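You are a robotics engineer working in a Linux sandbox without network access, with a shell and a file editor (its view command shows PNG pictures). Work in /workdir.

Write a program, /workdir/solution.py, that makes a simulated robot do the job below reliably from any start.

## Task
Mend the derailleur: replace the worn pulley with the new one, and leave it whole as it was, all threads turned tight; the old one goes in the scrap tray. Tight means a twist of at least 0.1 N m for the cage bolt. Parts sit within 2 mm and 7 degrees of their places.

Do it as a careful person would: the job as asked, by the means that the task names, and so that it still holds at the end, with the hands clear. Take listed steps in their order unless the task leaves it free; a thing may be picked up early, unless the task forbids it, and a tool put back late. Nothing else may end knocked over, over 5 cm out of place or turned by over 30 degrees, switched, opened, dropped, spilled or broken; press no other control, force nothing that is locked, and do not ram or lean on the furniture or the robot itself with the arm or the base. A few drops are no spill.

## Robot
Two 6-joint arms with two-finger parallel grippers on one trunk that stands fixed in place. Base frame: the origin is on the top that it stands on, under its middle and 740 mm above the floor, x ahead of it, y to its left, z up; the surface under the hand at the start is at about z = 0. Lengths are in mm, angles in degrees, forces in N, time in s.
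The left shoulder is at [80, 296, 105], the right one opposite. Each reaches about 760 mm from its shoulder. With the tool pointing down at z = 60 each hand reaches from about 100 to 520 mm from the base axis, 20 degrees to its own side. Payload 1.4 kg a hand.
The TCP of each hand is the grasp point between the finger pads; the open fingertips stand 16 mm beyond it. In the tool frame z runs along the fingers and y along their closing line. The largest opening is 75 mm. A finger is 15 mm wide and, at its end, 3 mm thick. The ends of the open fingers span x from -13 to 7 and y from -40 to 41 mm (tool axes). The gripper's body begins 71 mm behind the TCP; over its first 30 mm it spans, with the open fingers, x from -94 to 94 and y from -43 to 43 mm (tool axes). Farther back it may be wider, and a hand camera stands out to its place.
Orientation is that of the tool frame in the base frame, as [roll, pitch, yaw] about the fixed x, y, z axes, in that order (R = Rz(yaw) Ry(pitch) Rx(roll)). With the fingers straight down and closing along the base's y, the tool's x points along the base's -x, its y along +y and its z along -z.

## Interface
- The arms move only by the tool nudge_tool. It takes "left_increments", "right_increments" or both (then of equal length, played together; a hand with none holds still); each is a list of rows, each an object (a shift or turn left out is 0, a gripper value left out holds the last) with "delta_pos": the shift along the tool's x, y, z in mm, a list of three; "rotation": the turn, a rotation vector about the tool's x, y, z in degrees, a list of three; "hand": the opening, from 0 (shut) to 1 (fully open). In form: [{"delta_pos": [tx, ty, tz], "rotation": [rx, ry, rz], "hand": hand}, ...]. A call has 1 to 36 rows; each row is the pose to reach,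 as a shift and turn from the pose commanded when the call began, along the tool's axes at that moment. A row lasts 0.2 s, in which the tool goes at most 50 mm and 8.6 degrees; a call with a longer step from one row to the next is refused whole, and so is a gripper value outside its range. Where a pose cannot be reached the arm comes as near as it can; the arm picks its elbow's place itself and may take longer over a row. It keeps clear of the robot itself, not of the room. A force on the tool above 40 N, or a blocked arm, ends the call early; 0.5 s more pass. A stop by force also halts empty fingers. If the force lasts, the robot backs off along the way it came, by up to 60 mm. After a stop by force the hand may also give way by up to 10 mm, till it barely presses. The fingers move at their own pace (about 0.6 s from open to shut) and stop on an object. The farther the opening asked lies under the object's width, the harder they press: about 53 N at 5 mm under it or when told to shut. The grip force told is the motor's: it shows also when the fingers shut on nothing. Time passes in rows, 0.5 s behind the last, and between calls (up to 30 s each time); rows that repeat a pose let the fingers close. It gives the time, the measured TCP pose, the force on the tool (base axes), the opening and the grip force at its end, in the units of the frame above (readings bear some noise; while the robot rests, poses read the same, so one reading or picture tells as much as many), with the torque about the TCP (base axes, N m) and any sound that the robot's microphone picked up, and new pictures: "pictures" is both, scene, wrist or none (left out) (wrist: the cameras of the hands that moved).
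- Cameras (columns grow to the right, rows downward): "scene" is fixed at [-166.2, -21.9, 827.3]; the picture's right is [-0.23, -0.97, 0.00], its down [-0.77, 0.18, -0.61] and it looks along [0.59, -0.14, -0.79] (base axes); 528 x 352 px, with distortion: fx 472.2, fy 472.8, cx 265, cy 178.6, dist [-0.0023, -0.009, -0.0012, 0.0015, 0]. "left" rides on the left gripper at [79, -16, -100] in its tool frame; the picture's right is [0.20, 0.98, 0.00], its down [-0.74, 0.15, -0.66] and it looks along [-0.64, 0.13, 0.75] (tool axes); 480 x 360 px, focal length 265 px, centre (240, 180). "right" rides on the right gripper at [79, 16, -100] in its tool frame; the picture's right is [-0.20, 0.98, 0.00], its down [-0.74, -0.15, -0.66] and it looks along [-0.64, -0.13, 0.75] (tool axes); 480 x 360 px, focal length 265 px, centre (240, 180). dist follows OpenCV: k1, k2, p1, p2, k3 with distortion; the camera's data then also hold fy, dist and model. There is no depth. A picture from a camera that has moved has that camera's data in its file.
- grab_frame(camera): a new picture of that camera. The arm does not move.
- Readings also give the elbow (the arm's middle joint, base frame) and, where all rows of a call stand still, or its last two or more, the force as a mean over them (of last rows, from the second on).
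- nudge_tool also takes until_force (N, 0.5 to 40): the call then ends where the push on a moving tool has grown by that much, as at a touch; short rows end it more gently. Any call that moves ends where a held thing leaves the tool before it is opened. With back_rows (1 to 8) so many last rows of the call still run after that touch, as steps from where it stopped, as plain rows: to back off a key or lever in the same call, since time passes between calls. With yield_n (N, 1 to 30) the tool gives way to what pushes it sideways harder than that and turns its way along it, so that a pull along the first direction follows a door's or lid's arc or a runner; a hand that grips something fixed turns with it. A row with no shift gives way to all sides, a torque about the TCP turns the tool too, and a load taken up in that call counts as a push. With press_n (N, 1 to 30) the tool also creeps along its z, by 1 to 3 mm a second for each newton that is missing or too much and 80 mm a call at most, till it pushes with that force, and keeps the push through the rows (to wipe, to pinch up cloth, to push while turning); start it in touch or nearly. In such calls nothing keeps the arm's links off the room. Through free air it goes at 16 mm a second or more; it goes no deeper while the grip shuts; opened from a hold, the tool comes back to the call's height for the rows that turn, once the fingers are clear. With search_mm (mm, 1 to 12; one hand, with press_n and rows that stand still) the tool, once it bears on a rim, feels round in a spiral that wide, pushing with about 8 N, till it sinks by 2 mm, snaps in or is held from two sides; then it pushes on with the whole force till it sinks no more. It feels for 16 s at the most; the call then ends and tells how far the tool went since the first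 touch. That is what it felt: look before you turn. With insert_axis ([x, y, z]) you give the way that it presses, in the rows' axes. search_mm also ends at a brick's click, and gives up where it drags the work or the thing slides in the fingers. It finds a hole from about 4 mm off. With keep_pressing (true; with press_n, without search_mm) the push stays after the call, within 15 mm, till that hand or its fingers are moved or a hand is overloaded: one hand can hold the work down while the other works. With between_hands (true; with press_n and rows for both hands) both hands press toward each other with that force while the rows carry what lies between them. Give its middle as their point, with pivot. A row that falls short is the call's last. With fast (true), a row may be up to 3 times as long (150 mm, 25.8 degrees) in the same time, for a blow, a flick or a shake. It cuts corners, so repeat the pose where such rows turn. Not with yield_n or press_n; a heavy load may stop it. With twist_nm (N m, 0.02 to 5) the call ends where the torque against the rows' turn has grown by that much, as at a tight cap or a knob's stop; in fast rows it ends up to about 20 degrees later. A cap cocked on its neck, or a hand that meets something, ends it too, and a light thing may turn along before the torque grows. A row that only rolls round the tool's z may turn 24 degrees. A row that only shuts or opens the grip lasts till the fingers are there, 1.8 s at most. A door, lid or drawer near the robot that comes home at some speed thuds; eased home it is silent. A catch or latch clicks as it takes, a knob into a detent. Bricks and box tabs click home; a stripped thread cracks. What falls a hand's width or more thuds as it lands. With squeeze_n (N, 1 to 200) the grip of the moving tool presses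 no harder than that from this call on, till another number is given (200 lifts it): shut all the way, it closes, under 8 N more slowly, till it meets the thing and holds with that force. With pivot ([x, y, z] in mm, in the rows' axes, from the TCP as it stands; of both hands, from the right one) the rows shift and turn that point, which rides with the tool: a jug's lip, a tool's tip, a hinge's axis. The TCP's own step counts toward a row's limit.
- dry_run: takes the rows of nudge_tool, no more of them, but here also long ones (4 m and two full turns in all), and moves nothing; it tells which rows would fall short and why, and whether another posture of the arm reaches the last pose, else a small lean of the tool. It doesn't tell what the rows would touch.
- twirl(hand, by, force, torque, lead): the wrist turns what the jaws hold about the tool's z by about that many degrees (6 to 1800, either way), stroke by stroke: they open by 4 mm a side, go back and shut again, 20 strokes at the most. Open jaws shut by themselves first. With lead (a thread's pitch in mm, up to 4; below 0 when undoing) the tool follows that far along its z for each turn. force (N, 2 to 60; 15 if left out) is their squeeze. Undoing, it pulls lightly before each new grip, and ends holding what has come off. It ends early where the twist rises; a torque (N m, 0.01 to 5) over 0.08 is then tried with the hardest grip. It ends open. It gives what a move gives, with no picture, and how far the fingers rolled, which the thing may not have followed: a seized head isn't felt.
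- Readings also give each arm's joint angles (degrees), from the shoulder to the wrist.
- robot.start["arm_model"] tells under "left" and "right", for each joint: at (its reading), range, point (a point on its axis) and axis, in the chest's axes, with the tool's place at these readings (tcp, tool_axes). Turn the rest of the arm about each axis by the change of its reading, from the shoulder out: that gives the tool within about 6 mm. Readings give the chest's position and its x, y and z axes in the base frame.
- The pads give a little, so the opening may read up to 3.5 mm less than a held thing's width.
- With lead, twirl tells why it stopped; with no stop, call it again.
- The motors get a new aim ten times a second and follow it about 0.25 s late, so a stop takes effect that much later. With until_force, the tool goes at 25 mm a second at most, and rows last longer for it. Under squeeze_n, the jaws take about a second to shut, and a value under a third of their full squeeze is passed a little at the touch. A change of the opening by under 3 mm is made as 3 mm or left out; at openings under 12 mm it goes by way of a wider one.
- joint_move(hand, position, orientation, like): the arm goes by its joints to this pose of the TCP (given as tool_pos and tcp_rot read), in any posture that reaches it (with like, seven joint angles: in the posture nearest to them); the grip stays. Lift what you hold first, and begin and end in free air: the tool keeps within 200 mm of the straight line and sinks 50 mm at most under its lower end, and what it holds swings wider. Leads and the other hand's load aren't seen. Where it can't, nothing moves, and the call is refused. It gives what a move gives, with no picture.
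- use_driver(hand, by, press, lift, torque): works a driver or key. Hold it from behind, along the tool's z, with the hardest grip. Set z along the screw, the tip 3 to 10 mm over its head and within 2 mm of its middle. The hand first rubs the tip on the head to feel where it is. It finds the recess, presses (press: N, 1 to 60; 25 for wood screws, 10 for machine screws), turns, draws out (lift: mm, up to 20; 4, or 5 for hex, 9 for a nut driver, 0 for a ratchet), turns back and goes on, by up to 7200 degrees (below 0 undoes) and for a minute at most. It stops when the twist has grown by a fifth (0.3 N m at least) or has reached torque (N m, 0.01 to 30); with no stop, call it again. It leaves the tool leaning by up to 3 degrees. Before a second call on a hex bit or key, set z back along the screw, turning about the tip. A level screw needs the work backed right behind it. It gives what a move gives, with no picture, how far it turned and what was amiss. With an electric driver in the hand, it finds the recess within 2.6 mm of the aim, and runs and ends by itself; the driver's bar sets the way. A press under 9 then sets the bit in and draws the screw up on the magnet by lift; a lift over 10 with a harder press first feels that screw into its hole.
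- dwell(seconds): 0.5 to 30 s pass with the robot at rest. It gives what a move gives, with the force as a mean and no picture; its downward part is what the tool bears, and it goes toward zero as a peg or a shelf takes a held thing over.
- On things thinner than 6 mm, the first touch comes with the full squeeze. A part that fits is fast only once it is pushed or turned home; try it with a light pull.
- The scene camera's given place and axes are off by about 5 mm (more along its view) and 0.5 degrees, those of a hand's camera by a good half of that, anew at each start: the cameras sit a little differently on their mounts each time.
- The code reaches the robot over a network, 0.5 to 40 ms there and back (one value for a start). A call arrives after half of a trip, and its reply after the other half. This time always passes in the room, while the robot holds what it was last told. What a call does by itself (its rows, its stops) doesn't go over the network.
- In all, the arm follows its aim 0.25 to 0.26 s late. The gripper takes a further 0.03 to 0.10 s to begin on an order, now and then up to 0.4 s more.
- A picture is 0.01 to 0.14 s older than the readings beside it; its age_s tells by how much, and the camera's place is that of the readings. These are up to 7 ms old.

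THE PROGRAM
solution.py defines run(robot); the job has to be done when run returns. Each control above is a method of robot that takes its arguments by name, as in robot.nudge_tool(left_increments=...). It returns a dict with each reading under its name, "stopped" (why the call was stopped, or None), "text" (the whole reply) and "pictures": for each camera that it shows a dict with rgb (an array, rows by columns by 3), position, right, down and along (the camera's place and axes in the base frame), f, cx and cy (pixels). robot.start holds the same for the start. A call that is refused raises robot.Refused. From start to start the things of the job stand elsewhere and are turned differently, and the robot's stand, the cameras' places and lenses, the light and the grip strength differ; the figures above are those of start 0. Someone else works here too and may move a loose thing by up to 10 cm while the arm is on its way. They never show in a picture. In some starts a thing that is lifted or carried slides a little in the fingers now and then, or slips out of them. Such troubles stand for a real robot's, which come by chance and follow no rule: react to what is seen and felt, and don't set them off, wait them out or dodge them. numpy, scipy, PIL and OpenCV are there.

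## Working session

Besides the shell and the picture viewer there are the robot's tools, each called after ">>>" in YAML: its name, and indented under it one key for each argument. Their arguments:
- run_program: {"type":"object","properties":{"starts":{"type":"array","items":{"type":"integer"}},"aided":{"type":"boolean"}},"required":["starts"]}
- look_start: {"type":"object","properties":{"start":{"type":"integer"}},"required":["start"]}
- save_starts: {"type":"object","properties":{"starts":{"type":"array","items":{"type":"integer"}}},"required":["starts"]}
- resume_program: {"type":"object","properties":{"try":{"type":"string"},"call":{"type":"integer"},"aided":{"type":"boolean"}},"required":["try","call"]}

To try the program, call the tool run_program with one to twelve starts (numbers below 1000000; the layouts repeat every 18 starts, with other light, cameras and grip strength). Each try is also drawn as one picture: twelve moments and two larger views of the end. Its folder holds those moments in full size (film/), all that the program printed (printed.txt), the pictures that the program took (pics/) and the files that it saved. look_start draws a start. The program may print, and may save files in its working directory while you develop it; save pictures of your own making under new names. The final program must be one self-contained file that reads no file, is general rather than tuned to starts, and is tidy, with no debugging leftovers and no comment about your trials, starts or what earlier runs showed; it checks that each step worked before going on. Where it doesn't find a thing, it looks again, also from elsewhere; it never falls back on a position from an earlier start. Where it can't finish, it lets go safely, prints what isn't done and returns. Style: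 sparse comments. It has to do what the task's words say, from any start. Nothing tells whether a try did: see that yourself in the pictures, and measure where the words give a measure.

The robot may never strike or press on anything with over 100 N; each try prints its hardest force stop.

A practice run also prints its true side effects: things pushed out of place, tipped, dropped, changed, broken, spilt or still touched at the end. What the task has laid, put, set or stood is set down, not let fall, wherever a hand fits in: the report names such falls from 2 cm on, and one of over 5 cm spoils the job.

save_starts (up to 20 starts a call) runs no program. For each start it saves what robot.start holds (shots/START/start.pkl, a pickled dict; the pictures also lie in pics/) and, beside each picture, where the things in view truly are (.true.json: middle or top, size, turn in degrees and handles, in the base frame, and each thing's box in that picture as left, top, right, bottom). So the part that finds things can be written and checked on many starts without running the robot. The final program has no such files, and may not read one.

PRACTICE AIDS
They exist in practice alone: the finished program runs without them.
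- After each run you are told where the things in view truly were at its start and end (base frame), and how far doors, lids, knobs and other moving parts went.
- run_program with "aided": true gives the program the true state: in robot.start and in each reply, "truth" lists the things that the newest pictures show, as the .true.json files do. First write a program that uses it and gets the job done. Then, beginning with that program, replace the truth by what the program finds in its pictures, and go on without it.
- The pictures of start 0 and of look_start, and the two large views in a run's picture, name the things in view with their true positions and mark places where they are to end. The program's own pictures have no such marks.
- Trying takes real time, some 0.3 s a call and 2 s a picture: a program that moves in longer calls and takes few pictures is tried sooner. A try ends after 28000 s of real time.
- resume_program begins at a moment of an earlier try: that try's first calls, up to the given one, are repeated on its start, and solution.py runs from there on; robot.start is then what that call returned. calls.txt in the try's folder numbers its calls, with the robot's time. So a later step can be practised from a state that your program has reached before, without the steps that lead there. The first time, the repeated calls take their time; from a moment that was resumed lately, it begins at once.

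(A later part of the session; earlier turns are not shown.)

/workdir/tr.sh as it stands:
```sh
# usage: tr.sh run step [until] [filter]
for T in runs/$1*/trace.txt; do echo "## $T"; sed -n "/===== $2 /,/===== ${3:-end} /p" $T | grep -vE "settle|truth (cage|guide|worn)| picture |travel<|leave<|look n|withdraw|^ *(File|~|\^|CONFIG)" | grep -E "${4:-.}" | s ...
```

```bash
cd /workdir; cat src/f_job.py
```

```text
# ---------------------------------------------------------------- the job

DISC_Z = 6.65
PITCH, THREAD = 0.8, 5.0
TIGHT, ENOUGH, AMPLE = 0.1, 0.125, 0.17
TRIES = 7


def hub_grip(pulley, yaw, lean):
    """The fingers astride the hub with their lowest corner on the disc."""
    side = np.sign(lean)
    corner = [-side * min(6.2, 4 / np.tan(np.radians(2 * abs(lean) + 0.1))), 0, DISC_Z]
    return pulley @ Pose(R=spin(yaw)) @ Pose(corner, turn([0, -lean, 0]) @ down(0)) @ Pose([-6.2 * side, 0, 0])


class Pulley:
    width, opening, radius, foot = 21.8, 36, 35, 0.0
    turns = 0, -TOOTH / 3, TOOTH / 3
    clear, poised, caught, engaged, wobble, stir = 17, 17, 8.7, 2.5, 5, 0

    def __init__(self, name, edges, colour, fill, tilt):
        self.name, self.edges, self.colour, self.fill, self.tilt, self.pose = name, edges, colour, fill, tilt, None

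    def grips(self):
        return [(hub_grip(self.pose, yaw, lean), 5 * (lean != 0) + abs(lean) / 4)
                for yaw in range(0, 360, 10) for lean in (0, 8, 15, 20, 25, 30, 35, 39, 42, 45, -15, -30)]

    def find(self, picture, table, leaflet):
        tilts = [np.zeros(3)] + [spin(way) @ [self.tilt, 0, 0] for way in range(0, 360, 60)]
        guesses = [spot @ Pose(R=turn(tilt) @ spin(k * TOOTH / 4)) @ Pose([0, 0, -DISC_Z])
                   for z in (12, PULLEY_Z + 8) for spot in table.spots([picture], self.colour, leaflet, z, self.fill)
                   if np.linalg.norm(spot.p - picture.camera.p) < 350 for tilt in tilts for k in range(4)]
        return fit_part(picture, self.edges, guesses, ([6, 6, 8], [0.4 * self.tilt] * 2, 5), 8, 27, 0.72)

    def in_hand(self, picture, held, mount):
        play = np.array([1, 0.5, 1, 1.5, 2, 3])
        slid = [Pose(R=turn([0, angle, 0])) @ pose for angle in (0, -12, 12) for pose in spun(held, self.turns)]
        return (fit_part(picture, self.edges, [held], play, 2, 15, 0.7, mount)
                or fit_part(picture, self.edges, slid, 3 * play, 10, 15, 0.55, mount))


class Plate:
    name, edges, pose, seat = 'cage plate', PLATE, None, None
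    width, opening, radius, foot = 4.0, 14, 52, 3.0
    clear, poised, caught, engaged, wobble, stir = 11, 5.5, 0.7, 4, 0, 2.2

    def grips(self):
        return [(self.pose @ Pose(R=down(yaw)), yaw / 6) for yaw in (0, 180)]

    def find(self, picture, table, leaflet):
        guesses = [self.pose] + [max(spun(guess, (0, 180)), key=lambda pose: pose.R[:, 0] @ self.pose.R[:, 0])
                                 for z in (8, PLATE_Z) for guess in plate_candidates(picture, z)]
        return fit_part(picture, PLATE, guesses, ([4, 4, 6], [4, 4, 3]), 10, 30)

    def in_hand(self, picture, held, mount):
        return fit_part(picture, PLATE, [held], [1, 0.4, 0.5, 0.7, 0.8, 0.5], 2, 12, 0.45, mount)


class Job(Bench):
    def __init__(self, robot):
        super().__init__(robot)
        self.new = Pulley('new pulley', NEW, Table.red, 0.15, 25)
        self.worn = Pulley('worn pulley', WORN, Table.dark, 0.4, 12)
        self.plate = Plate()
        self.heights, self.scrapped = {0: 0.0, SPAN: 0.0}, False

    def steps(self):
        return [('finding the parts', self.find_parts),
                ('undoing the first cage bolt', lambda: self.undo(0)),
                ('undoing the second cage bolt', lambda: self.undo(SPAN)),
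                ('taking the cage plate off', self.remove_plate),
                ('scrapping the worn pulley', self.scrap_worn),
                ('fitting the new pulley', self.fit_new),
                ('putting the cage plate back', self.return_plate),
                ('running the second cage bolt in', lambda: self.run_in(SPAN)),
                ('running the first cage bolt in', lambda: self.run_in(0)),
                ('tightening the first cage bolt', lambda: self.tighten(0)),
                ('tightening the second cage bolt', lambda: self.tighten(SPAN))]

    def attempt(self, step):
        """Runs a step till it works; each step takes things up as it finds them."""
        for k in range(TRIES):
            try:
                if k:
                    self.get_clear()
                step()
                return True
            except (Trouble, self.arm.robot.Refused) as trouble:
                print(f'Setback: {trouble}.')
        return False

    def get_clear(self):
        if not self.arm.load:
            self.arm.fingers(max(self.arm.width, 21))
        self.leave()

    def withdraw(self):
        if self.arm.load:
            self.lay_aside()
        self.leave()
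        self.arm.travel(self.outlook(-45, 230, 150), 40)

    def find_parts(self):
        self.calibrate_camera()
        self.find_derailleur()
        self.calibrate_arm()
        pictures = self.survey()
        more = self.views(MORE_VIEWS)
        while not (spots := self.table.spots(pictures, Table.red, self.leaflet, 12)):
            pictures = [next(more, None)]
            if pictures == [None]:
                raise Trouble("the new pulley wasn't found")
        self.new.pose = spots[0].raised(-DISC_Z)

    # ------------------------------------------------------------ picking up and laying down

    def sight(self, part, picture):
        pose = part.find(picture, self.table, self.leaflet)
        if pose:
            part.pose = level(pose) if pose.tilt < 5 else pose
        return bool(pose)

    def search(self, part):
        """Tells whether the part was measured, rather than only glimpsed by its colour."""
        pictures = []
        for picture in self.views_around(part.pose):
            if self.sight(part, picture):
                return True
            pictures.append(picture)
        spots = self.table.spots(pictures, Table.red, self.leaflet, 12) if part is self.new else []
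        if not spots:
            raise Trouble(f"the {part.name} wasn't found")
        part.pose = spots[0].raised(-DISC_Z)
        return False

    def approach(self, part):
        """Measures from close by how a part lies, and gives the way to the best grip on it."""
        measured = False
        for _ in range(2):
            way = self.plan(part.grips(), part.opening)
            if way:
                self.go_to_perch(way, 60)
                measured |= self.sight(part, self.picture())
                if measured and (way := self.plan(part.grips(), part.opening)):
                    return way
            measured = self.search(part)
        raise Trouble(f"the hand can't get at the {part.name}")

    def take(self, part):
        """Closes in on a part, following it in pictures, and lifts it."""
        arm, way = self.arm, self.approach(part)
        grip = part.pose.inverse() @ way[-1]
        self.go_to_perch(way, 60)
        for back, sigma in ((45, 4), (12, 2), (5, 1)):
            goal = part.pose @ grip
            if arm.room(goal) < -4:
                raise Trouble(f'the {part.name} lies farther out than it seemed')
            stage = self.backed(goal, back) if back > 20 else goal.shifted(part.pose.R[:, 2] * back)
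            arm.move(stage, 60 if back > 20 else part.opening, pace=15)
            arm.settle(stage, 0.8 if back > 20 else 0.5, 3)
            picture = self.picture()
            seen = fit_part(picture, part.edges, [part.pose], ([sigma] * 5, 3), 3 * sigma, 18, 0.45)
            if seen is None and picture.hidden(part.pose(part.edges.points)).mean() < 0.3:
                raise Trouble(f"the {part.name} isn't where it was")
            part.pose = seen or part.pose
        self.grip_and_lift(part, part.pose @ grip)
        self.draw_out()
        self.leave()

    def draw_out(self):
        """Moves a load that lay under the cage sideways till it can be raised."""
        arm = self.arm
        load, hand = (arm.pose @ arm.held)(arm.load.edges.points), arm.pose(hand_points(arm.width))
        if self.gap(load, 0) > 1:
            return
        for shift in (reach * spin(way)[:, 0] for reach in range(6, 70, 6) for way in range(0, 360, 30)):
            if self.gap(np.vstack([load, hand]) + shift, 0) > 3:
                return arm.move(arm.pose.shifted(shift + 8 * UP), pace=6)

    def grip_and_lift(self, part, goal):
        """The tips feel for the part's face before they shut."""
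        arm, normal = self.arm, part.pose.R[:, 2]
        arm.settle(goal.shifted(3 * normal), 0.6, 3)
        arm.move(goal.shifted(-4 * normal), pace=2, touching=True)
        arm.shift(2.5 * normal, touching=True)
        arm.fingers(0, squeeze_n=40)
        if abs(arm.width - part.width) > 0.9 + 0.08 * part.width:
            arm.fingers(part.opening)
            raise Trouble(f"the {part.name} wasn't gripped well")
        arm.load, arm.held = part, goal.inverse() @ part.pose
        arm.shift(22 * normal, pace=2, touching=True)
        self.picture(fresh_grip=True)

    def release(self):
        self.arm.fingers(self.arm.unload().opening)

    def way_down(self, spot):
        arm = self.arm
        places = spun(Pose(spot.raised(arm.load.foot).p, level(arm.pose @ arm.held).R), range(0, 360, 15))
        options = [(place @ arm.held.inverse(), abs(wrap(15 * k)) / 90) for k, place in enumerate(places)]
        way = self.plan(options, arm.load.opening)
        if way is None:
            raise Trouble(f'there is no room to lay the {arm.load.name} down')
        return way

    def set_down(self, way):
        arm, goal = self.arm, way[-1]
        self.go_to_perch(way)
        arm.move(way[2], pace=12)
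        arm.move(goal.raised(10), pace=8)
        arm.move(goal.raised(-5), pace=2, touching=True)
        self.release()
        arm.shift(UP * 16, pace=4)

    def lay_aside(self, spot=None):
        part = self.arm.load
        self.set_down(self.way_down(spot or self.free_spot(self.frame(POST.p), part.radius)))
        part.pose = level(part.pose)

    def put_on(self, seat):
        """Lowers the load onto its seat, wiggling it off any rim, and lets go once it has engaged."""
        arm, part = self.arm, self.arm.load

        def over(height):
            return (seat() @ arm.held.inverse()).raised(height)

        arm.travel(over(0).at_height(HIGH))
        self.look(8)
        for height in (part.clear + 2, part.clear):
            self.servo(over(height))
        arm.settle(over(part.clear), 0.4)
        arm.settle(over(part.poised), 0.4, pace=1.5)
        if part.stir:
            # Circling herds the bolts that hang in the plate into their bores.
            for way in range(0, 420, 60):
                arm.move(over(part.poised).shifted(spin(way) @ [part.stir, 0, 0]), touching=True)
            arm.settle(over(part.poised - 1), 0.4)
        for reach in (3, 4, 2.5, 5):
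            arm.move(over(part.caught - 3), pace=1.5, touching=True)
            height = arm.pose.p[2] - over(0).p[2]
            if height < part.caught:
                break
            arm.wiggle(over(height), reach, part.wobble)
        arm.move(over(-3), pace=1.5, touching=True)
        if arm.pose.p[2] - over(0).p[2] > part.engaged:
            arm.move(over(part.clear + 6), pace=2, touching=True)
            raise Trouble(f"the {part.name} didn't go home")
        self.release()
        arm.shift(UP * 22, pace=5)

    # ------------------------------------------------------------ the pulleys

    def scrap_worn(self):
        arm, worn = self.arm, self.worn
        if not worn.pose:
            self.pull_worn()
        elif not arm.load:
            self.search(worn)
            if self.scrapped and self.in_tray(worn.pose):
                return
            self.take(worn)
        way = self.way_to_tray()
        self.set_down(way)
        self.scrapped = True
        arm.move(way[2], 60)
        seen = fit_part(self.picture(), WORN, spun(worn.pose, worn.turns), ([3] * 3, [3, 3, 6]), 8, share=0.5)
        if not (seen and self.in_tray(seen)):
            raise Trouble('the worn pulley is not seen in the tray')

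    def pull_worn(self):
        pose = self.frame @ POST @ Pose(R=spin(180))
        goal = hub_grip(pose, self.outward() - 200, 0)
        self.leave()
        self.arm.travel(goal.at_height(HIGH), self.worn.opening)
        self.look(8)
        for height in (14, 5):
            self.servo(goal.raised(height))
        self.worn.pose, self.on_post = pose, None
        self.grip_and_lift(self.worn, goal)

    def in_tray(self, pose):
        return self.tray and (abs(self.tray.inverse()(pose.p)) < [62, 42, 14]).all()

    def way_to_tray(self):
        more = self.views_around(self.tray or self.frame)
        for _ in range(len(ALL_VIEWS)):
            if self.tray is None:
                self.leave()
                self.tray = self.table.tray([next(more)])
                continue
            way = self.way_down(self.tray.raised(4))
            self.go_to_perch(way)
            before, self.tray = self.tray, self.table.tray([self.picture()])
            if self.tray and np.linalg.norm(self.tray.p - before.p) < 12:
                return way
        raise Trouble("the scrap tray wasn't found")

    def fit_new(self):
        """A pulley that can't be gripped square where it lies is first laid down nearby."""
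        arm, new, post = self.arm, self.new, self.frame(POST.p)
        self.on_post = None
        if not arm.load:
            self.take(new)
        if arm.held.tilt > 7:
            self.lay_aside()
            self.take(new)
        if arm.held.tilt > 7:
            raise Trouble('the new pulley sits askew in the fingers')
        arm.travel(self.at(SPAN, 0, HIGH, self.outward()))
        self.put_on(lambda: Pose(post, level(arm.pose @ arm.held).R))
        self.on_post = NEW[:0]
        arm.fingers(60)
        seen = fit_part(self.look(), NEW, [Pose(post, level(new.pose).R)], ([2] * 3, [3, 3, 6]), 4)
        if seen is None or np.linalg.norm(seen.p - post) > 2.5:
            raise Trouble('the new pulley is not seen home on its post')
        self.on_post = NEW[NEW.name == 'new'].placed(Pose(POST.p, level(self.frame.inverse() @ seen).R))

    # ------------------------------------------------------------ the plate

    def near_seat(self):
        return bool(np.linalg.norm((self.plate.pose.p - self.frame(PLATE_SEAT.p)) / [6, 6, 25]) < 1)

    def remove_plate(self):
        """Lays the plate, with the loose bolts in it, off to the side of where the pulleys will be carried."""
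        arm, plate = self.arm, self.plate
        if plate.pose and not arm.load:
            self.search(plate)
            self.plate_on = self.near_seat()
            for x in (0, SPAN) * int(self.plate_on):
                self.undo(x)
        side = min(heading(pose.p - arm.chain.foot) for pose in (self.frame @ POST, self.new.pose)) - 25
        spot = self.free_spot(self.outlook(side, 280, 0).p, plate.radius)
        if self.plate_on:
            self.lift_plate()
        elif not arm.load:
            self.take(plate)
        self.lay_aside(spot)
        self.bare &= np.linalg.norm(self.table.grid.xy - plate.pose.p[:2], axis=2) > plate.radius

    def lift_plate(self):
        arm, plate = self.arm, self.plate
        plate.seat = max(spun(self.frame @ PLATE_SEAT, (0, 180)), key=lambda pose: arm.room(pose @ Pose(R=down(0))))
        goal = plate.seat @ Pose(R=down(0))
        self.leave()
        arm.travel(goal.at_height(HIGH), plate.opening)
        self.look(8)
        self.servo(goal.raised(13))
        plate.pose, self.plate_on = plate.seat, False
        self.grip_and_lift(plate, goal)
        if arm.pose.p[2] < goal.p[2] + 6:
            arm.move(goal, pace=2, touching=True)
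            self.release()
            raise Trouble('the cage plate is still held by a bolt')

    def plate_seat(self):
        if self.slid:
            raise Trouble('the cage plate has slid in the fingers')
        return max(spun(self.plate.seat, (0, 180)), key=lambda pose: self.arm.room(pose @ self.arm.held.inverse()) > 3)

    def return_plate(self):
        arm, plate = self.arm, self.plate
        if arm.load:
            self.lay_aside()
        elif self.near_seat() and not self.plate_on:
            self.search(plate)
            self.plate_on = self.near_seat()
        if self.plate_on:
            self.lift_plate()
        else:
            self.take(plate)
        self.put_on(self.plate_seat)
        self.plate_on = True
        for x in (0, SPAN):
            if not self.find_bolt(x, self.wrist_range(x)[1]):
                raise Trouble("a cage bolt doesn't stand in its bore")
            arm.move(arm.pose.at_height(PLATE_Z - 7), pace=2, touching=True)
            if not -2.2 < arm.pose.p[2] - PLATE_Z < 1.6:
                raise Trouble("an end of the cage plate isn't felt on its seat")

    # ------------------------------------------------------------ the bolts

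    def wrist(self):
        out = self.outward()
        return out + wrap(heading(-self.frame.R.T @ self.arm.pose.R[:, 0]) - out)

    def wrist_range(self, x):
        out = self.outward()
        sides = [np.arange(out + 130 * way, out, -4 * way) for way in (-1, 1)]
        return [next(yaw for yaw in side if self.arm.room(self.at(x, 0, 80, yaw)) > 8) for side in sides]

    def gauge(self, picture, x, expected):
        """Brings up to date how far a bolt's flange stands over the plate, and tells whether it is seen upright."""
        view, found = picture.camera.inverse() @ self.frame, []
        for guess in (0, 2, 4, 6, 8):
            fit = Fit(lambda d: [(picture, FLANGE, view @ Pose(d + [x, 0, PLATE_Z + guess]), ())],
                      spread(0.1, 0.1, 2), 0, (2, 1.5, 1.5))
            found.append((fit.count(), guess + fit.x[2]))
        count, height = max(found)
        expected = np.clip(expected, 0, THREAD)
        self.heights[x] = (expected + height) / 2 if count >= 14 else expected
        return count >= 14

    def come_to_bolt(self, x, yaw):
        self.leave()
        self.arm.travel(self.at(x, 0, HIGH, yaw), 21)
        self.look(8)
        return self.gauge(self.servo(self.at(x, 0, 88, yaw)), x, self.heights[x])

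    def find_bolt(self, x, yaw):
        """Ends over a bolt at yaw; where it isn't seen upright, it is first looked at from another side."""
        if self.come_to_bolt(x, yaw):
            return True
        return self.come_to_bolt(x, self.outward()) | self.come_to_bolt(x, yaw)

    def grip_flange(self, x, yaw):
        """The hand then bears down a little, lest it lift a loose bolt out."""
        arm = self.arm
        goal = self.at(x, 0, PLATE_Z + max(1.3, self.heights[x] - 0.5), yaw)
        arm.move(goal)
        arm.settle(goal, 1.0, 3)
        arm.fingers(0, squeeze_n=30)
        arm.go(arm.as_read(goal).raised(-3), touching=True)

    def grip_head(self, x, yaw):
        """Grips the hexagon just over the flange and across its flats, both found by feel."""
        arm, flange = self.arm, PLATE_Z + max(0, self.heights[x])
        height, turns, inward = 2.4, 0, np.sign(self.outward() - yaw)
        for _ in range(8):
            goal = self.at(x, 0, flange + height, yaw + 20 * inward * turns)
            arm.move(goal, 16)
            arm.settle(goal, 0.6, 4)
            arm.fingers(0, squeeze_n=15)
            width = arm.width
            arm.fingers(16)
            if width > 9:
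                height = min(4.5, height + 0.6)
            elif width < 4:
                height -= 0.6
            elif width > 7.1 and turns < 3:
                turns += 1
            else:
                arm.fingers(0, squeeze_n=200)
                if 4 < arm.width < 9:
                    arm.go(arm.as_read(goal).raised(-2), touching=True)
                    return
                arm.fingers(16)
        raise Trouble("a cage bolt's head wasn't gripped")

    def screw_to(self, yaw, **options):
        angle = yaw - self.wrist()
        self.arm.roll(angle, PITCH * angle / 360, touching=True, **options)

    def turn_back(self, x, yaw):
        """Lets go of a bolt, rolls back to yaw and looks at it."""
        arm, now = self.arm, self.wrist()
        arm.fingers(21)
        arm.move(self.at(x, 0, PLATE_Z + self.heights[x] + 8, now))
        arm.roll(yaw - now)
        return self.gauge(self.look(), x, self.heights[x] + PITCH * (now - yaw) / 360) or self.find_bolt(x, yaw)

    def undo(self, x):
        """Turns a bolt out till it stands loose in its bore."""
        low, high = self.wrist_range(x)
        left = THREAD + 0.5 - self.heights[x]
        upright = self.find_bolt(x, low)
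        for stroke in range(24):
            if left < 0.1 or not upright and left < 1.2:
                return
            if not upright:
                raise Trouble("a cage bolt isn't seen")
            if self.heights[x] < 0.5 or stroke == 0 and left > THREAD - 0.5:
                self.grip_head(x, low)
                self.screw_to(high, pace=8)
            else:
                self.grip_flange(x, low)
                self.screw_to(min(high, low + 360 * left / PITCH))
            left -= PITCH * (self.wrist() - low) / 360
            upright = self.turn_back(x, low)
            if self.heights[x] < THREAD - 1:
                left = max(left, THREAD + 0.5 - self.heights[x])
        raise Trouble("a cage bolt won't come undone")

    def run_in(self, x):
        """Turns a bolt down by its flange till it is about a turn short of its seat."""
        low, high = self.wrist_range(x)
        if not self.find_bolt(x, high):
            self.undo(SPAN - x)
            self.return_plate()
            self.find_bolt(x, high)
        for _ in range(18):
            if self.heights[x] < 1.4:
                return
            self.grip_flange(x, high)
            self.screw_to(low)
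            if not self.turn_back(x, high):
                raise Trouble("a cage bolt isn't seen upright")
        raise Trouble("a cage bolt won't run down")

    def twist(self, count):
        """Turns clockwise in small steps and yields the torque against that, as a running mean."""
        readings = []
        for _ in range(count):
            self.arm.roll(-2, pace=1, touching=True)
            readings.append(self.arm.reply['right_wrist_torque'][2])
            if len(readings) >= 4:
                yield np.mean(readings[-4:])

    def peak_twist(self, idle, angle):
        """Turns on till the bolt holds well, the fingers begin to ride over its corners, or it proves to run free."""
        peak, resisted = 0, self.arm.reply['stopped']
        for k, torque in enumerate(self.twist(int(angle / 2))):
            peak = max(peak, torque - idle)
            rides_over = peak > ENOUGH and torque - idle < peak - 0.03
            runs_free = k > 3 and peak < TIGHT / 2 and not resisted
            if peak > AMPLE or rides_over or runs_free:
                break
        return peak

    def tighten(self, x):
        """Turns a bolt home by its head, till the wrist feels that it is tight."""
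        low, high = self.wrist_range(x)
        self.run_in(x)
        idle = np.mean(list(self.twist(8)))
        for _ in range(10):
            self.grip_head(x, high)
            self.screw_to(low + 62, pace=8, twist_nm=0.07)
            peak = self.peak_twist(idle, min(90, self.wrist() - low))
            self.turn_back(x, high)
            if peak > ENOUGH and self.heights[x] < 0.8:
                print(f'A cage bolt holds a twist of {peak:.2f} N m.')
                return
        if peak < TIGHT / 2 or self.heights[x] > 0.8:
            raise Trouble("a cage bolt won't go home")
        print(f'Not certain: a cage bolt was only felt to hold {peak:.2f} N m.')


def run(robot):
    job = Job(robot)
    steps = job.steps()
    while steps and job.attempt(steps[0][1]):
        steps.pop(0)
    if steps:
        print('Not done: ' + ', '.join(name for name, _ in steps) + '.')
        job.attempt(job.get_clear)
    job.attempt(job.withdraw)
```

```bash
cd /workdir; sh tr.sh 059_start12 4 5 | head -150; cat runs/059_start12*/printed.txt
```

```text
## runs/059_start12/trace.txt
===== 4 scrapping the worn pulley after call 291 462
296 377s play2<move<servo<pull_worn<scrap_worn 2 [71.7 -1.5 82.9 -0.1 0.1 39.4] F [1.0, -0.4, -0.5] w 36.3 g 0.1 
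302 380s play2<move<servo<pull_worn<scrap_worn 1 [71.9 -0. 74.7 0.1 0.2 39.2] F [2.2, 1.2, 1.2] w 36.3 g 0.0 
313 388s play2<move<grip_and_lift<pull_worn<scrap_worn 4 [70.9 0.2 68.7 0.4 -0.5 39.6] F [1.5, -0.1, 3.6] w 36.3 g 0.1 
314 389s play2<shift<grip_and_lift<pull_worn<scrap_worn 1 [70.7 -0.1 68.9 0.3 -0.4 39.6] F [-0.4, 0.1, -0.4] w 36.3 g 0.1 
315 391s play2<fingers<grip_and_lift<pull_worn<scrap_worn<s4 3 [71.2 -0.7 69. 0.2 -0.3 39.6] F [-1.4, -0.1, 0.8] w 22.6 g 33.1 
316 394s play2<shift<grip_and_lift<pull_worn<scrap_worn 12 [70.6 -1.1 88.6 -0.2 -0. 39.5] F [0.7, -0.7, -0.2] w 22.6 g 32.7 
 fit_part n 28 0.85 worn in hand [-0.4 0.1 6.3] axis [-0.8 0.2] 41.8
 plan [-199.5 41.2 10.3] axis [0.3 -0.7] yaw 99.6
PRINT DROP worn pulley [-132.9 33.9 121. ]
PRINT Setback: worn fell.
321 402s play2<fingers<get_clear 3 [-132.8 33.9 120.9 0. -0.4 85.3] F [0.2, -0.1, 0.0] w 21.1 g 0.1 
 spots [-112.1 39.3 12. ] [-7.4 25.7 12. ] [26.3 76.8 12. ]
 spots [-123.3 16.6 70. ] [-35.5 8.6 70. ] [-15.9 45.4 70. ]
 fit_part n 35 0.65 worn None
 spots [-10.2 22.9 12. ] [-109.2 36.5 12. ] [26.3 76.8 12. ]
 spots [-123.2 10.9 70. ] [-41.1 -2.8 70. ] [-15.9 45.4 70. ]
 fit_part n 35 0.76 worn [-103.6 44. -2.6] axis [-2.6 -6.8] yaw 51.7
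 plan [-103.9 43.2 4. ] axis [-2.6 -6.8] yaw 82.0
 spots [-7.4 25.7 12. ] [-109.3 42.1 12. ] [32. 82.5 12. ]
 spots [-123.2 10.9 70. ] [-38.4 5.7 70. ] [-15.9 45.4 70. ]
 fit_part n 29 0.62 worn None
 spots [-112.1 39.3 12. ] [-7.4 25.7 12. ] [23.5 73.9 12. ]
 spots [-117.6 22.3 70. ] [-32.7 11.4 70. ] [-7.5 48.3 70. ]
 fit_part n 42 0.64 worn None
 spots [-109.2 36.5 12. ] [-10.2 22.9 12. ] [26.3 76.8 12. ]
 spots [-120.4 8.1 70. ] [-41.1 -2.8 70. ] [-10.3 39.8 70. ]
 fit_part n 35 0.74 worn [-103.8 42.1 -0. ] axis [-4.8 -5.3] yaw 51.5
 plan [-104.4 41.5 6.6] axis [-4.8 -5.3] yaw 81.7
 spots [-109.2 36.5 12. ] [-112.1 39.3 12. ] [-112.1 44.9 12. ]
 spots [-126.1 13.8 70. ] [-41.2 2.9 70. ] [-15.9 45.4 70. ]
 fit_part n 31 0.66 worn None
 plan [-104.4 41.5 6.6] axis [-4.8 -5.3] yaw 81.7
335 414s play2<move<take<scrap_worn<s4 5 [-107.9 35.1 51.2 4.9 -4.8 81.5] F [-0.8, 0.7, 0.4] w 61.0 g 0.1 
 fit_part n 26 0.59 worn [-103.9 43.5 -1.1] axis [-5.7 -6.2] yaw 51.3
338 416s play2<move<take<scrap_worn<s4 3 [-107.4 40.9 26.4 6.1 -5.6 81.4] F [0.5, 1.0, 8.2] w 35.9 g 0.0 
 fit_part n 21 0.53 worn [-104.2 42.7 -3.4] axis [-6.4 -6.4] yaw 50.8
343 419s play2<move<take<scrap_worn<s4 2 [-106.6 40.1 20. 6.2 -5.6 81.3] F [-1.8, -2.7, 30.1] w 35.9 g 0.1 
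PRINT Setback: the hand met something on its way.
346 422s play2<fingers<get_clear 3 [-108.6 29.8 26.1 4.7 -5.1 81.7] F [-1.6, -0.9, 6.7] w 35.9 g 0.0 
 spots [-106.4 39.3 12. ] [-7.4 25.7 12. ] [26.3 76.8 12. ]
 spots [-114.8 19.5 70. ] [-32.7 11.4 70. ] [-7.5 48.3 70. ]
 fit_part n 42 0.64 worn None
 spots [-109.2 36.5 12. ] [-10.2 22.9 12. ] [26.3 82.4 12. ]
 spots [-120.4 8.1 70. ] [-41.1 -2.8 70. ] [-10.3 39.8 70. ]
 fit_part n 32 0.7 worn [-102.9 43.3 -2. ] axis [-4.8 -5.9] yaw 51.3
 plan [-103.5 42.6 4.6] axis [-4.8 -5.9] yaw 81.5
 spots [-4.5 22.9 12. ] [-109.2 36.5 12. ] [32. 82.5 12. ]
 spots [-123.3 16.6 70. ] [-41.2 2.9 70. ] [-177.2 53.1 70. ]
 fit_part n 31 0.66 worn None
 spots [-106.4 39.3 12. ] [-10.2 22.9 12. ] [-7.4 25.7 12. ]
 spots [-114.8 25.1 70. ] [-32.7 11.4 70. ] [-7.5 48.3 70. ]
 fit_part n 39 0.63 worn None
 spots [-10.2 22.9 12. ] [-109.2 36.5 12. ] [26.3 76.8 12. ]
 spots [-117.6 11. 70. ] [-41.2 2.9 70. ] [-10.3 39.8 70. ]
 fit_part n 31 0.66 worn None
 spots [-15.8 17.2 12. ] [-112. 22.3 12. ] [23.5 85.3 12. ]
 spots [-35.4 -14.1 70. ] [-106.2 -5.9 70. ] [3.9 42.7 70. ]
 fit_part n 16 0.39 worn None
 spots [-114.9 36.4 12. ] [-340.6 -77.9 12. ] [-7.4 25.7 12. ]
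 spots [-41.1 -14.1 70. ] [-306.6 -89. 70. ] [-303.8 -86.2 70. ]
 fit_part n 27 0.79 worn [-103.1 43.2 -2. ] axis [-1.3 -5.5] yaw 52.1
 plan [-103.2 42.6 4.6] axis [-1.3 -5.5] yaw 82.2
 spots [-106.4 39.3 12. ] [-7.4 25.7 12. ] [29.1 79.6 12. ]
 spots [-117.6 16.6 70. ] [-35.5 8.6 70. ] [-13.1 48.3 70. ]
 fit_part n 32 0.67 worn None
 plan [-103.2 42.6 4.6] axis [-1.3 -5.5] yaw 82.2
367 443s play2<move<take<scrap_worn<s4 5 [-105.5 38.5 48.3 5.3 -1.3 82.1] F [0.6, 0.9, -0.3] w 59.6 g 0.0 
 fit_part n 28 0.64 worn [-102.1 45.5 -4.1] axis [-3. -4.3] yaw 51.8
372 446s play2<move<take<scrap_worn<s4 3 [-102.2 42.9 14.4 4.3 -3.3 81.8] F [-0.1, 0.1, 0.5] w 35.5 g 0.1 
 fit_part n 25 0.61 worn [-102.4 45.7 -3.5] axis [-2.4 -4.3] yaw 52.3
377 449s play2<move<take<scrap_worn<s4 1 [-102.8 44.6 8.6 4.4 -2.4 82.4] F [-0.9, -1.4, 0.5] w 35.5 g 0.0 
 fit_part n 22 0.65 worn [-102. 45.7 -3.6] axis [-1.9 -3.6] yaw 52.2
382 453s play2<move<grip_and_lift<take<scrap_worn 5 [-102.4 45.1 6.3 3.6 -1.9 82.4] F [0.1, 0.1, 6.1] w 35.5 g 0.1 
383 454s play2<shift<grip_and_lift<take<scrap_worn 1 [-102.7 45.2 6.5 3.6 -1.9 82.4] F [0.2, -0.5, 5.2] w 35.5 g 0.1 
384 455s play2<fingers<grip_and_lift<take<scrap_worn<s4 3 [-102.6 45.7 6.5 3.7 -1.8 82.4] F [-0.3, 0.4, 4.7] w 22.6 g 35.9 
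385 458s play2<shift<grip_and_lift<take<scrap_worn 11 [-102.8 42.2 17.3 2.5 -1.7 82.3] F [-0.6, -0.7, -0.6] w 22.6 g 36.6 
 fit_part n 17 0.57 worn None
 fit_part n 17 0.57 worn in hand [0.9 -0.6 9. ] axis [-0. 1.1] -150.1
 plan [-200.3 42.5 13. ] axis [1.1 0.1] yaw 97.1
 fit_part n 26 0.87 worn in hand [1.4 0. 7.7] axis [-2.8 -0. ] -148.6
 tray [-202.6 44.5 0. ] axis [0. 0.] yaw 175.3
393 466s play2<move<set_down<scrap_worn<s4 7 [-198.1 41.5 58.5 -0.4 1.2 96.9] F [0.1, 0.8, 0.1] w 22.6 g 37.1 
394 468s play2<move<set_down<scrap_worn<s4 6 [-200.7 41.6 22.6 -0. 1.2 97.1] F [0.1, -0.6, 0.2] w 27.4 g 0.0 
395 470s play2<move<set_down<scrap_worn<s4 3 [-200.9 41.5 21.8 -0.2 1. 97.2] F [0.2, -0.6, -0.2] w 0.0 g 2.8 
PRINT DROP worn pulley [-200.9 41.5 21.8]
PRINT Setback: worn fell.
396 472s play2<fingers<get_clear 3 [-201.1 41.5 21.2 -0.2 1. 97.2] F [-0.5, -0.6, 0.3] w 21.1 g 0.0 
 spots [-199.8 41.7 12. ] [-24.3 25.6 12. ] [-262.2 80.9 12. ]
 spots [-199.6 13.4 70. ]
 fit_part n 47 1.0 worn [-198.7 37.6 5.9] axis [0.6 -0.4] yaw 66.0
 plan [-198.7 37.6 12.6] axis [0. 0.] yaw 106.0
 spots [-202.6 38.8 12. ] [-27.2 28.4 12. ]
 spots
 fit_part n 43 0.98 worn [-199.1 38. 5.7] axis [0.7 -0.5] yaw 66.2
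 plan [-199.1 38. 12.4] axis [0. 0.] yaw 106.2
404 480s play2<move<take<scrap_worn<s4 5 [-199.2 36.2 55.7 -0.5 -0.1 106.6] F [-1.0, -2.0, -1.0] w 61.0 g 0.0 
 fit_part n 36 0.86 worn [-198.6 38.7 4.4] axis [-0. -0.] yaw 65.7
407 482s play2<move<take<scrap_worn<s4 3 [-198.1 38.5 24.1 -0. -0.1 105.8] F [0.3, 0.5, 0.0] w 35.9 g 0.0 
 fit_part n 28 0.82 worn [-198.4 38.6 4.4] axis [-0.5 0. ] yaw 65.4
410 484s play2<move<take<scrap_worn<s4 1 [-199. 38.5 15.5 -0.2 -0.2 105.6] F [1.2, -0.9, 0.5] w 35.9 g 0.0 
 fit_part n 25 0.81 worn [-199.6 38.9 4.6] axis [-0.7 -0.1] yaw 65.7
418 490s play2<move<grip_and_lift<take<scrap_worn 5 [-199.5 37.7 10.6 0.3 -0.7 105.6] F [0.0, 0.7, 4.7] w 35.9 g 0.1 
419 491s play2<shift<grip_and_lift<take<scrap_worn 1 [-199. 37.7 10.9 0.2 -0.8 105.5] F [-0.3, 0.1, 1.9] w 35.9 g 0.1 
420 492s play2<fingers<grip_and_lift<take<scrap_worn<s4 3 [-199.1 37.7 11.1 0.1 -0.8 105.6] F [-1.2, -0.9, 1.5] w 21.8 g 32.7 
421 495s play2<shift<grip_and_lift<take<scrap_worn 12 [-199.3 36.5 26. -0.7 -1. 105.7] F [-0.5, 0.5, 0.1] w 21.8 g 32.8 
 fit_part n 23 0.88 worn in hand [-0.8 0.1 6.1] axis [0.2 0.1] -139.4
 plan [-202.3 43.8 10.1] axis [0. 0.3] yaw 105.7
 fit_part n 24 0.92 worn in hand [-0.7 0.1 5.8] axis [0.5 -0.1] -139.5
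 tray [-205.5 47.3 0. ] axis [0. 0.] yaw -179.7
428 502s play2<move<set_down<scrap_worn<s4 7 [-201. 43.1 53.1 -0.5 -0.2 105.4] F [-1.7, -1.6, -1.6] w 21.8 g 33.0 
429 503s play2<move<set_down<scrap_worn<s4 5 [-202.7 43.6 20.9 -0.3 0.2 105.7] F [0.0, 1.5, 0.4] w 21.8 g 33.3 
430 505s play2<move<set_down<scrap_worn<s4 8 [-202.6 44.8 10.5 -0.3 -0. 105.7] F [0.0, 0.3, 4.3] w 21.8 g 32.5 
431 507s play2<fingers<release<set_down<scrap_worn<s4 3 [-202.9 44.4 10.5 -0.4 -0.1 105.7] F [-0.8, 0.5, 3.9] w 35.9 g 0.0 
432 508s play2<shift<set_down<scrap_worn<s4 5 [-202.3 42.6 16.7 -1. -0.1 105.8] F [0.0, -0.1, -1.2] w 35.9 g 0.0 
433 509s play2<move<scrap_worn<s4 2 [-203. 44.3 57.6 -0.1 -0.1 105.8] F [-0.3, -1.7, -0.1] w 59.9 g 0.1 
 fit_part n 33 0.79 worn [-202.2 45.9 3.3] axis [0.4 0.1] yaw 64.3
===== 5 fitting the new pulley after call 434 593
DROP worn pulley [-132.9   33.9  121. ]
Setback: worn fell.
Setback: the hand met something on its way.
DROP worn pulley [-200.9   41.5   21.8]
Setback: worn fell.
DROP new pulley [204.3 108.8 119.2]
Setback: new  fell.
DROP new pulley [ 37.8 -75.2 131.8]
Setback: new  fell.
DROP new pulley [ 55.2 -83.4 110.5]
Setback: new  fell.
ran through
```

```bash
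cd /workdir; cat runs/059_start3*/printed.txt; sh tr.sh 059_start3 6 end | tail -120
```

```text
DROP worn pulley [-203.1   38.7  126.6]
Setback: worn fell.
DROP worn pulley [-202.8   35.6   19.2]
Setback: worn fell.
DROP new pulley [ 118.1 -137.8  126. ]
Setback: new  fell.
DROP new pulley [ 82.6 -26.7 107.5]
Setback: new  fell.
DROP new pulley [71.6  2.  76.7]
Setback: new  fell.
Setback: a cage bolt doesn't stand in its bore.
ran through
## runs/059_start3/trace.txt
===== 6 putting the cage plate back after call 571 745
 plan [114. -222.7 3.6] axis [0. 0.] yaw 0.3
 fit_part n 65 1.0 plate [113. -223.6 5.2] axis [0.9 -0. ] yaw -0.1
 plan [113. -223.6 5.2] axis [0. 0.] yaw -0.1
577 665s play2<move<take<return_plate 5 [113.9 -223.3 51.6 -0. -0.2 0. ] F [0.1, -0.3, 0.6] w 59.9 g 0.1 
 fit_part n 63 0.98 plate [113.5 -223.1 4.4] axis [0.4 0.6] yaw -0.0
582 668s play2<move<take<return_plate 3 [112.4 -223.2 15.9 -0.6 0.4 -0.1] F [-0.6, 1.2, 0.1] w 17.9 g 0.0 
 fit_part n 30 0.97 plate [113.4 -222.1 3.7] axis [0.3 0.7] yaw 0.3
587 671s play2<move<take<return_plate 1 [111.8 -222.2 7.3 -0.6 0.6 0.2] F [-1.2, 0.9, -0.7] w 13.7 g 0.0 
 fit_part n 24 0.92 plate [113.6 -222.5 3.6] axis [0.2 0.6] yaw 0.3
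595 678s play2<move<grip_and_lift<take<return_plate 6 [115.4 -222.8 3.7 -0.4 -0.3 0.3] F [0.7, -0.9, 5.1] w 13.7 g 0.0 
596 678s play2<shift<grip_and_lift<take<return_plate 1 [115.2 -222.5 3.9 -0.4 -0.4 0.3] F [0.4, -1.7, 3.1] w 13.7 g 0.0 
597 680s play2<fingers<grip_and_lift<take<return_plate 3 [114.6 -222.3 3.9 -0.4 -0.3 0.4] F [0.1, -0.8, 2.4] w 4.2 g 34.6 
598 683s play2<shift<grip_and_lift<take<return_plate 12 [111.1 -222.9 18.8 -0.5 0.9 0.4] F [-0.2, 0.1, -0.7] w 4.2 g 34.7 
 fit_part n 22 0.96 plate in hand [0.9 0.2 0.2] axis [0. -0.] 179.7
 fit_part n 22 0.96 plate in hand [0.8 0.3 0.4] axis [0. -0.] 179.5
604 690s play2<move<servo<put_on<return_plate 1 [35.7 0.4 88.8 -0. 0.1 -0.6] F [0.3, -0.2, 0.6] w 4.2 g 34.6 
 fit_part n 22 0.96 plate in hand [0.7 0.2 0.5] axis [0.1 0. ] 179.5
611 695s play2<move<servo<put_on<return_plate 1 [37.6 -1.6 86.5 -0.2 -0. -0.3] F [1.8, -0.9, 0.4] w 4.2 g 34.3 
 fit_part n 21 0.91 plate in hand [0.7 0.2 0.5] axis [0.1 0.1] 179.5
631 710s play2<move<put_on<return_plate 1 [38.3 0.1 81.5 -0.3 0.1 -0.3] F [-1.6, -0.6, -1.8] w 4.2 g 34.2 
632 711s play2<move<put_on<return_plate 1 [37.2 1.3 81.5 -0.3 0. -0.2] F [1.2, -0.2, 0.1] w 4.2 g 34.1 
633 712s play2<move<put_on<return_plate 1 [35.9 0.4 81.9 -0.1 -0.2 -0.2] F [0.0, -0.5, 0.4] w 4.2 g 34.5 
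634 713s play2<move<put_on<return_plate 1 [35.8 -1.9 81.8 -0.1 -0.2 -0.2] F [1.8, -0.8, 0.9] w 4.2 g 34.3 
635 714s play2<move<put_on<return_plate 1 [37.2 -2.7 81.6 -0.2 0. -0.2] F [-0.3, 1.7, -1.5] w 4.2 g 35.1 
636 714s play2<move<put_on<return_plate 1 [38.7 -0.8 81.3 -0.2 0.1 -0.2] F [-0.9, 0.7, -1.5] w 4.2 g 34.5 
637 715s play2<move<put_on<return_plate 1 [37.8 0.4 81.5 -0.5 0.4 0. ] F [-2.3, -0.3, -3.4] w 4.2 g 33.9 
644 722s play2<move<put_on<return_plate 7 [36.8 0.1 77. 0.4 -0.3 -0.4] F [1.2, 0.3, 3.2] w 4.2 g 34.9 
645 729s play2<wiggle<put_on<return_plate 36 [36.7 0.5 76.8 0.3 -0.4 -0.3] F [-0.3, 0.0, 3.0] w 4.2 g 34.4 
646 730s play2<move<put_on<return_plate 2 [37.2 -0.2 77. 0.4 -0.2 -0.4] F [-1.0, 1.0, 1.7] w 4.2 g 35.0 
647 738s play2<wiggle<put_on<return_plate 36 [36. 1. 76.9 0.5 -0.2 -0.7] F [0.6, 0.1, 2.2] w 4.2 g 34.8 
648 739s play2<move<put_on<return_plate 1 [36.5 0.4 77. 0.4 -0.2 -0.3] F [0.8, -0.9, 1.4] w 4.2 g 34.1 
649 746s play2<wiggle<put_on<return_plate 36 [36.9 0.4 77. 0.5 -0.4 -0.5] F [-0.1, -0.4, 2.5] w 4.2 g 34.6 
650 747s play2<move<put_on<return_plate 1 [36.4 0.6 77.1 0. -0.2 -0.2] F [-0.6, -0.4, 0.6] w 4.2 g 34.5 
651 755s play2<wiggle<put_on<return_plate 36 [37.4 0.2 77.2 0.3 -0.1 -0.4] F [-0.5, 0.0, 2.1] w 4.2 g 34.5 
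652 756s play2<move<put_on<return_plate 2 [36.7 0.7 77.1 0.3 -0.3 -0.5] F [-0.5, -0.9, 2.1] w 4.2 g 34.7 
653 757s play2<fingers<release<put_on<return_plate 3 [36.5 0.9 76.9 0.3 -0.2 -0.4] F [-0.8, -0.7, 1.7] w 14.0 g 0.0 
654 759s play2<shift<put_on<return_plate 5 [35.9 -1. 94.4 -0.4 0.5 -0.6] F [-2.4, 0.4, -1.7] w 14.0 g 0.1 
658 766s play2<move<servo<come_to_bolt<find_bolt 1 [-0.7 -0.5 86.7 -0.1 -0. 165.8] F [0.8, -0.1, 1.2] w 21.0 g 0.1 
 gauge n 20 0.83 expected 5.13 now 5.07
666 773s play2<move<return_plate 11 [1.1 1.2 76.3 0.3 -0.6 165.5] F [-0.2, 0.5, 6.8] w 21.0 g 0.1 
670 776s play2<move<servo<come_to_bolt<find_bolt 1 [72.4 -1.2 87.1 -0.4 0. 157.9] F [1.1, -0.7, 1.7] w 21.0 g 0.1 
 gauge n 10 0.42 expected 4.84 now 4.84
677 783s play2<move<servo<come_to_bolt<find_bolt 1 [71. -0.3 85.4 -0.2 0.2 47.7] F [2.1, 0.5, 0.9] w 21.0 g 0.1 
 gauge n 10 0.42 expected 4.84 now 4.84
688 793s play2<move<servo<come_to_bolt<find_bolt 1 [72.5 -0.7 87.7 0.2 0.1 157.6] F [-0.5, 0.2, 1.4] w 21.0 g 0.1 
 gauge n 8 0.33 expected 4.84 now 4.84
PRINT Setback: a cage bolt doesn't stand in its bore.
691 795s play2<fingers<get_clear 3 [71.9 -0.8 87.2 0.2 0.2 157.5] F [1.0, 0.3, 0.9] w 21.0 g 0.1 
695 802s play2<move<servo<lift_plate<return_plate 1 [35.7 0. 89.7 -0.2 0.1 -0. ] F [-2.3, 0.5, -1.2] w 14.0 g 0.2 
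703 808s play2<move<grip_and_lift<lift_plate<return_plate 4 [35.8 -0.5 76.1 0.1 -0.1 0.1] F [0.8, -1.7, 4.3] w 14.0 g 0.0 
704 808s play2<shift<grip_and_lift<lift_plate<return_plate 1 [35.7 -0.5 76.4 0.1 -0.1 0.1] F [-0.5, -0.7, 1.3] w 14.0 g 0.0 
705 810s play2<fingers<grip_and_lift<lift_plate<return_plate 3 [35.4 0.9 77.1 0.3 -0.5 -0.2] F [1.0, -0.1, 1.0] w 4.2 g 34.5 
706 813s play2<shift<grip_and_lift<lift_plate<return_plate 12 [35.4 1. 88.7 -0.4 0.2 -0.2] F [1.1, -0.3, -1.4] w 4.2 g 34.6 
 fit_part n 21 0.95 plate in hand [-0.2 0.2 0.3] axis [-0.1 -0.1] 179.3
 fit_part n 21 0.91 plate in hand [-0.1 0.4 0.5] axis [-0.5 -0. ] 179.1
710 814s play2<move<servo<put_on<return_plate 1 [33.6 -1.2 89.6 -0.1 -0. -0.8] F [1.3, 0.0, 1.3] w 4.2 g 34.6 
 fit_part n 21 0.91 plate in hand [-0.3 0.3 0.6] axis [-0.1 -0.1] 179.1
715 818s play2<move<servo<put_on<return_plate 1 [36. 0.2 86.4 -0.1 -0.1 -0.8] F [1.3, 0.0, 0.4] w 4.2 g 34.6 
 fit_part n 19 0.83 plate in hand [-0.2 0.3 0.5] axis [-0.2 0. ] 179.2
731 829s play2<move<put_on<return_plate 1 [35.8 0.1 81.1 -0.6 0.4 -0.7] F [-0.8, 0.5, -1.0] w 4.2 g 34.8 
732 830s play2<move<put_on<return_plate 1 [33.9 0.8 81.2 -0.4 0.1 -0.6] F [2.3, -0.4, 0.3] w 4.2 g 34.2 
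733 831s play2<move<put_on<return_plate 1 [34.1 -0.5 81.8 -0.3 0.1 -0.8] F [2.3, -0.1, 1.1] w 4.2 g 34.3 
734 832s play2<move<put_on<return_plate 1 [33.9 -1.1 82.6 0. -0.2 -0.7] F [1.6, 0.3, 0.0] w 4.2 g 34.7 
735 832s play2<move<put_on<return_plate 1 [36.4 -2. 82.3 0. -0.3 -0.7] F [-0.4, 1.0, -0.3] w 4.2 g 34.2 
736 833s play2<move<put_on<return_plate 1 [37.2 -1.6 82. -0.2 -0. -0.7] F [-0.4, 0.4, -0.3] w 4.2 g 34.5 
737 834s play2<move<put_on<return_plate 1 [37.4 0.8 81.4 -0.2 -0. -0.7] F [-0.8, 1.1, -0.5] w 4.2 g 34.2 
744 840s play2<move<put_on<return_plate 5 [35.4 -0. 80. 0.2 -0.5 -0.5] F [1.1, -1.2, 5.5] w 4.2 g 34.7 
745 848s play2<wiggle<put_on<return_plate 36 [35.8 0.4 77.6 0. -0.6 -0.5] F [-0.6, -0.5, -0.8] w 4.2 g 34.8 
746 849s play2<move<put_on<return_plate 3 [36.1 0.3 77.6 0.4 -0.5 -0.5] F [0.4, -0.1, 2.8] w 4.2 g 34.8 
747 857s play2<wiggle<put_on<return_plate 36 [35.9 0.8 77.6 0.6 -0.4 -0.4] F [-0.2, 0.2, 1.7] w 4.2 g 34.3 
748 858s play2<move<put_on<return_plate 2 [35.9 0.8 77.5 0.6 -0.3 -0.8] F [0.3, 0.5, 2.9] w 4.2 g 34.3 
749 865s play2<wiggle<put_on<return_plate 36 [35.8 0.8 77.3 0.5 -0.7 -0.4] F [-2.5, 0.1, 1.0] w 4.2 g 34.7 
750 866s play2<move<put_on<return_plate 2 [36.1 0.6 77.3 0.4 -0.7 -0.7] F [1.0, 0.7, 2.4] w 4.2 g 34.8 
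751 874s play2<wiggle<put_on<return_plate 36 [36.4 0.8 77.6 0.5 -0.4 -0.7] F [-0.5, -0.6, 1.0] w 4.2 g 34.6 
752 875s play2<move<put_on<return_plate 2 [36.4 0.9 77.1 0.6 -0.5 -0.8] F [-0.2, -0.6, 3.4] w 4.2 g 33.8 
753 876s play2<fingers<release<put_on<return_plate 3 [36.4 1.5 76.7 0.8 -0.5 -0.8] F [0.5, -0.2, 2.9] w 14.0 g 0.0 
754 878s play2<shift<put_on<return_plate 5 [35.6 0.1 93.6 0.3 0. -0.8] F [-0.9, 0.4, -1.2] w 14.0 g 0.0 
758 885s play2<move<servo<come_to_bolt<find_bolt 1 [-0.2 -2.1 88. -0.6 -0.1 165.8] F [1.2, 0.3, 1.1] w 21.0 g 0.0 
 gauge n 16 0.67 expected 5.07 now 5.22
766 892s play2<move<return_plate 11 [-0.5 -1. 76.2 0.3 -0.1 165.7] F [0.2, 0.5, 5.4] w 21.0 g 0.0 
770 896s play2<move<servo<come_to_bolt<find_bolt 1 [71.6 -0.3 87.7 -0.3 0.1 157.7] F [1.6, 0.1, 1.5] w 21.0 g 0.2 
 gauge n 19 0.79 expected 4.84 now 5.06
777 902s play2<move<return_plate 11 [73.6 1.2 76.2 0.2 -0.3 157.7] F [0.8, 0.0, 6.9] w 21.0 g 0.0 
PRINT ran through
===== end 779 1054
```

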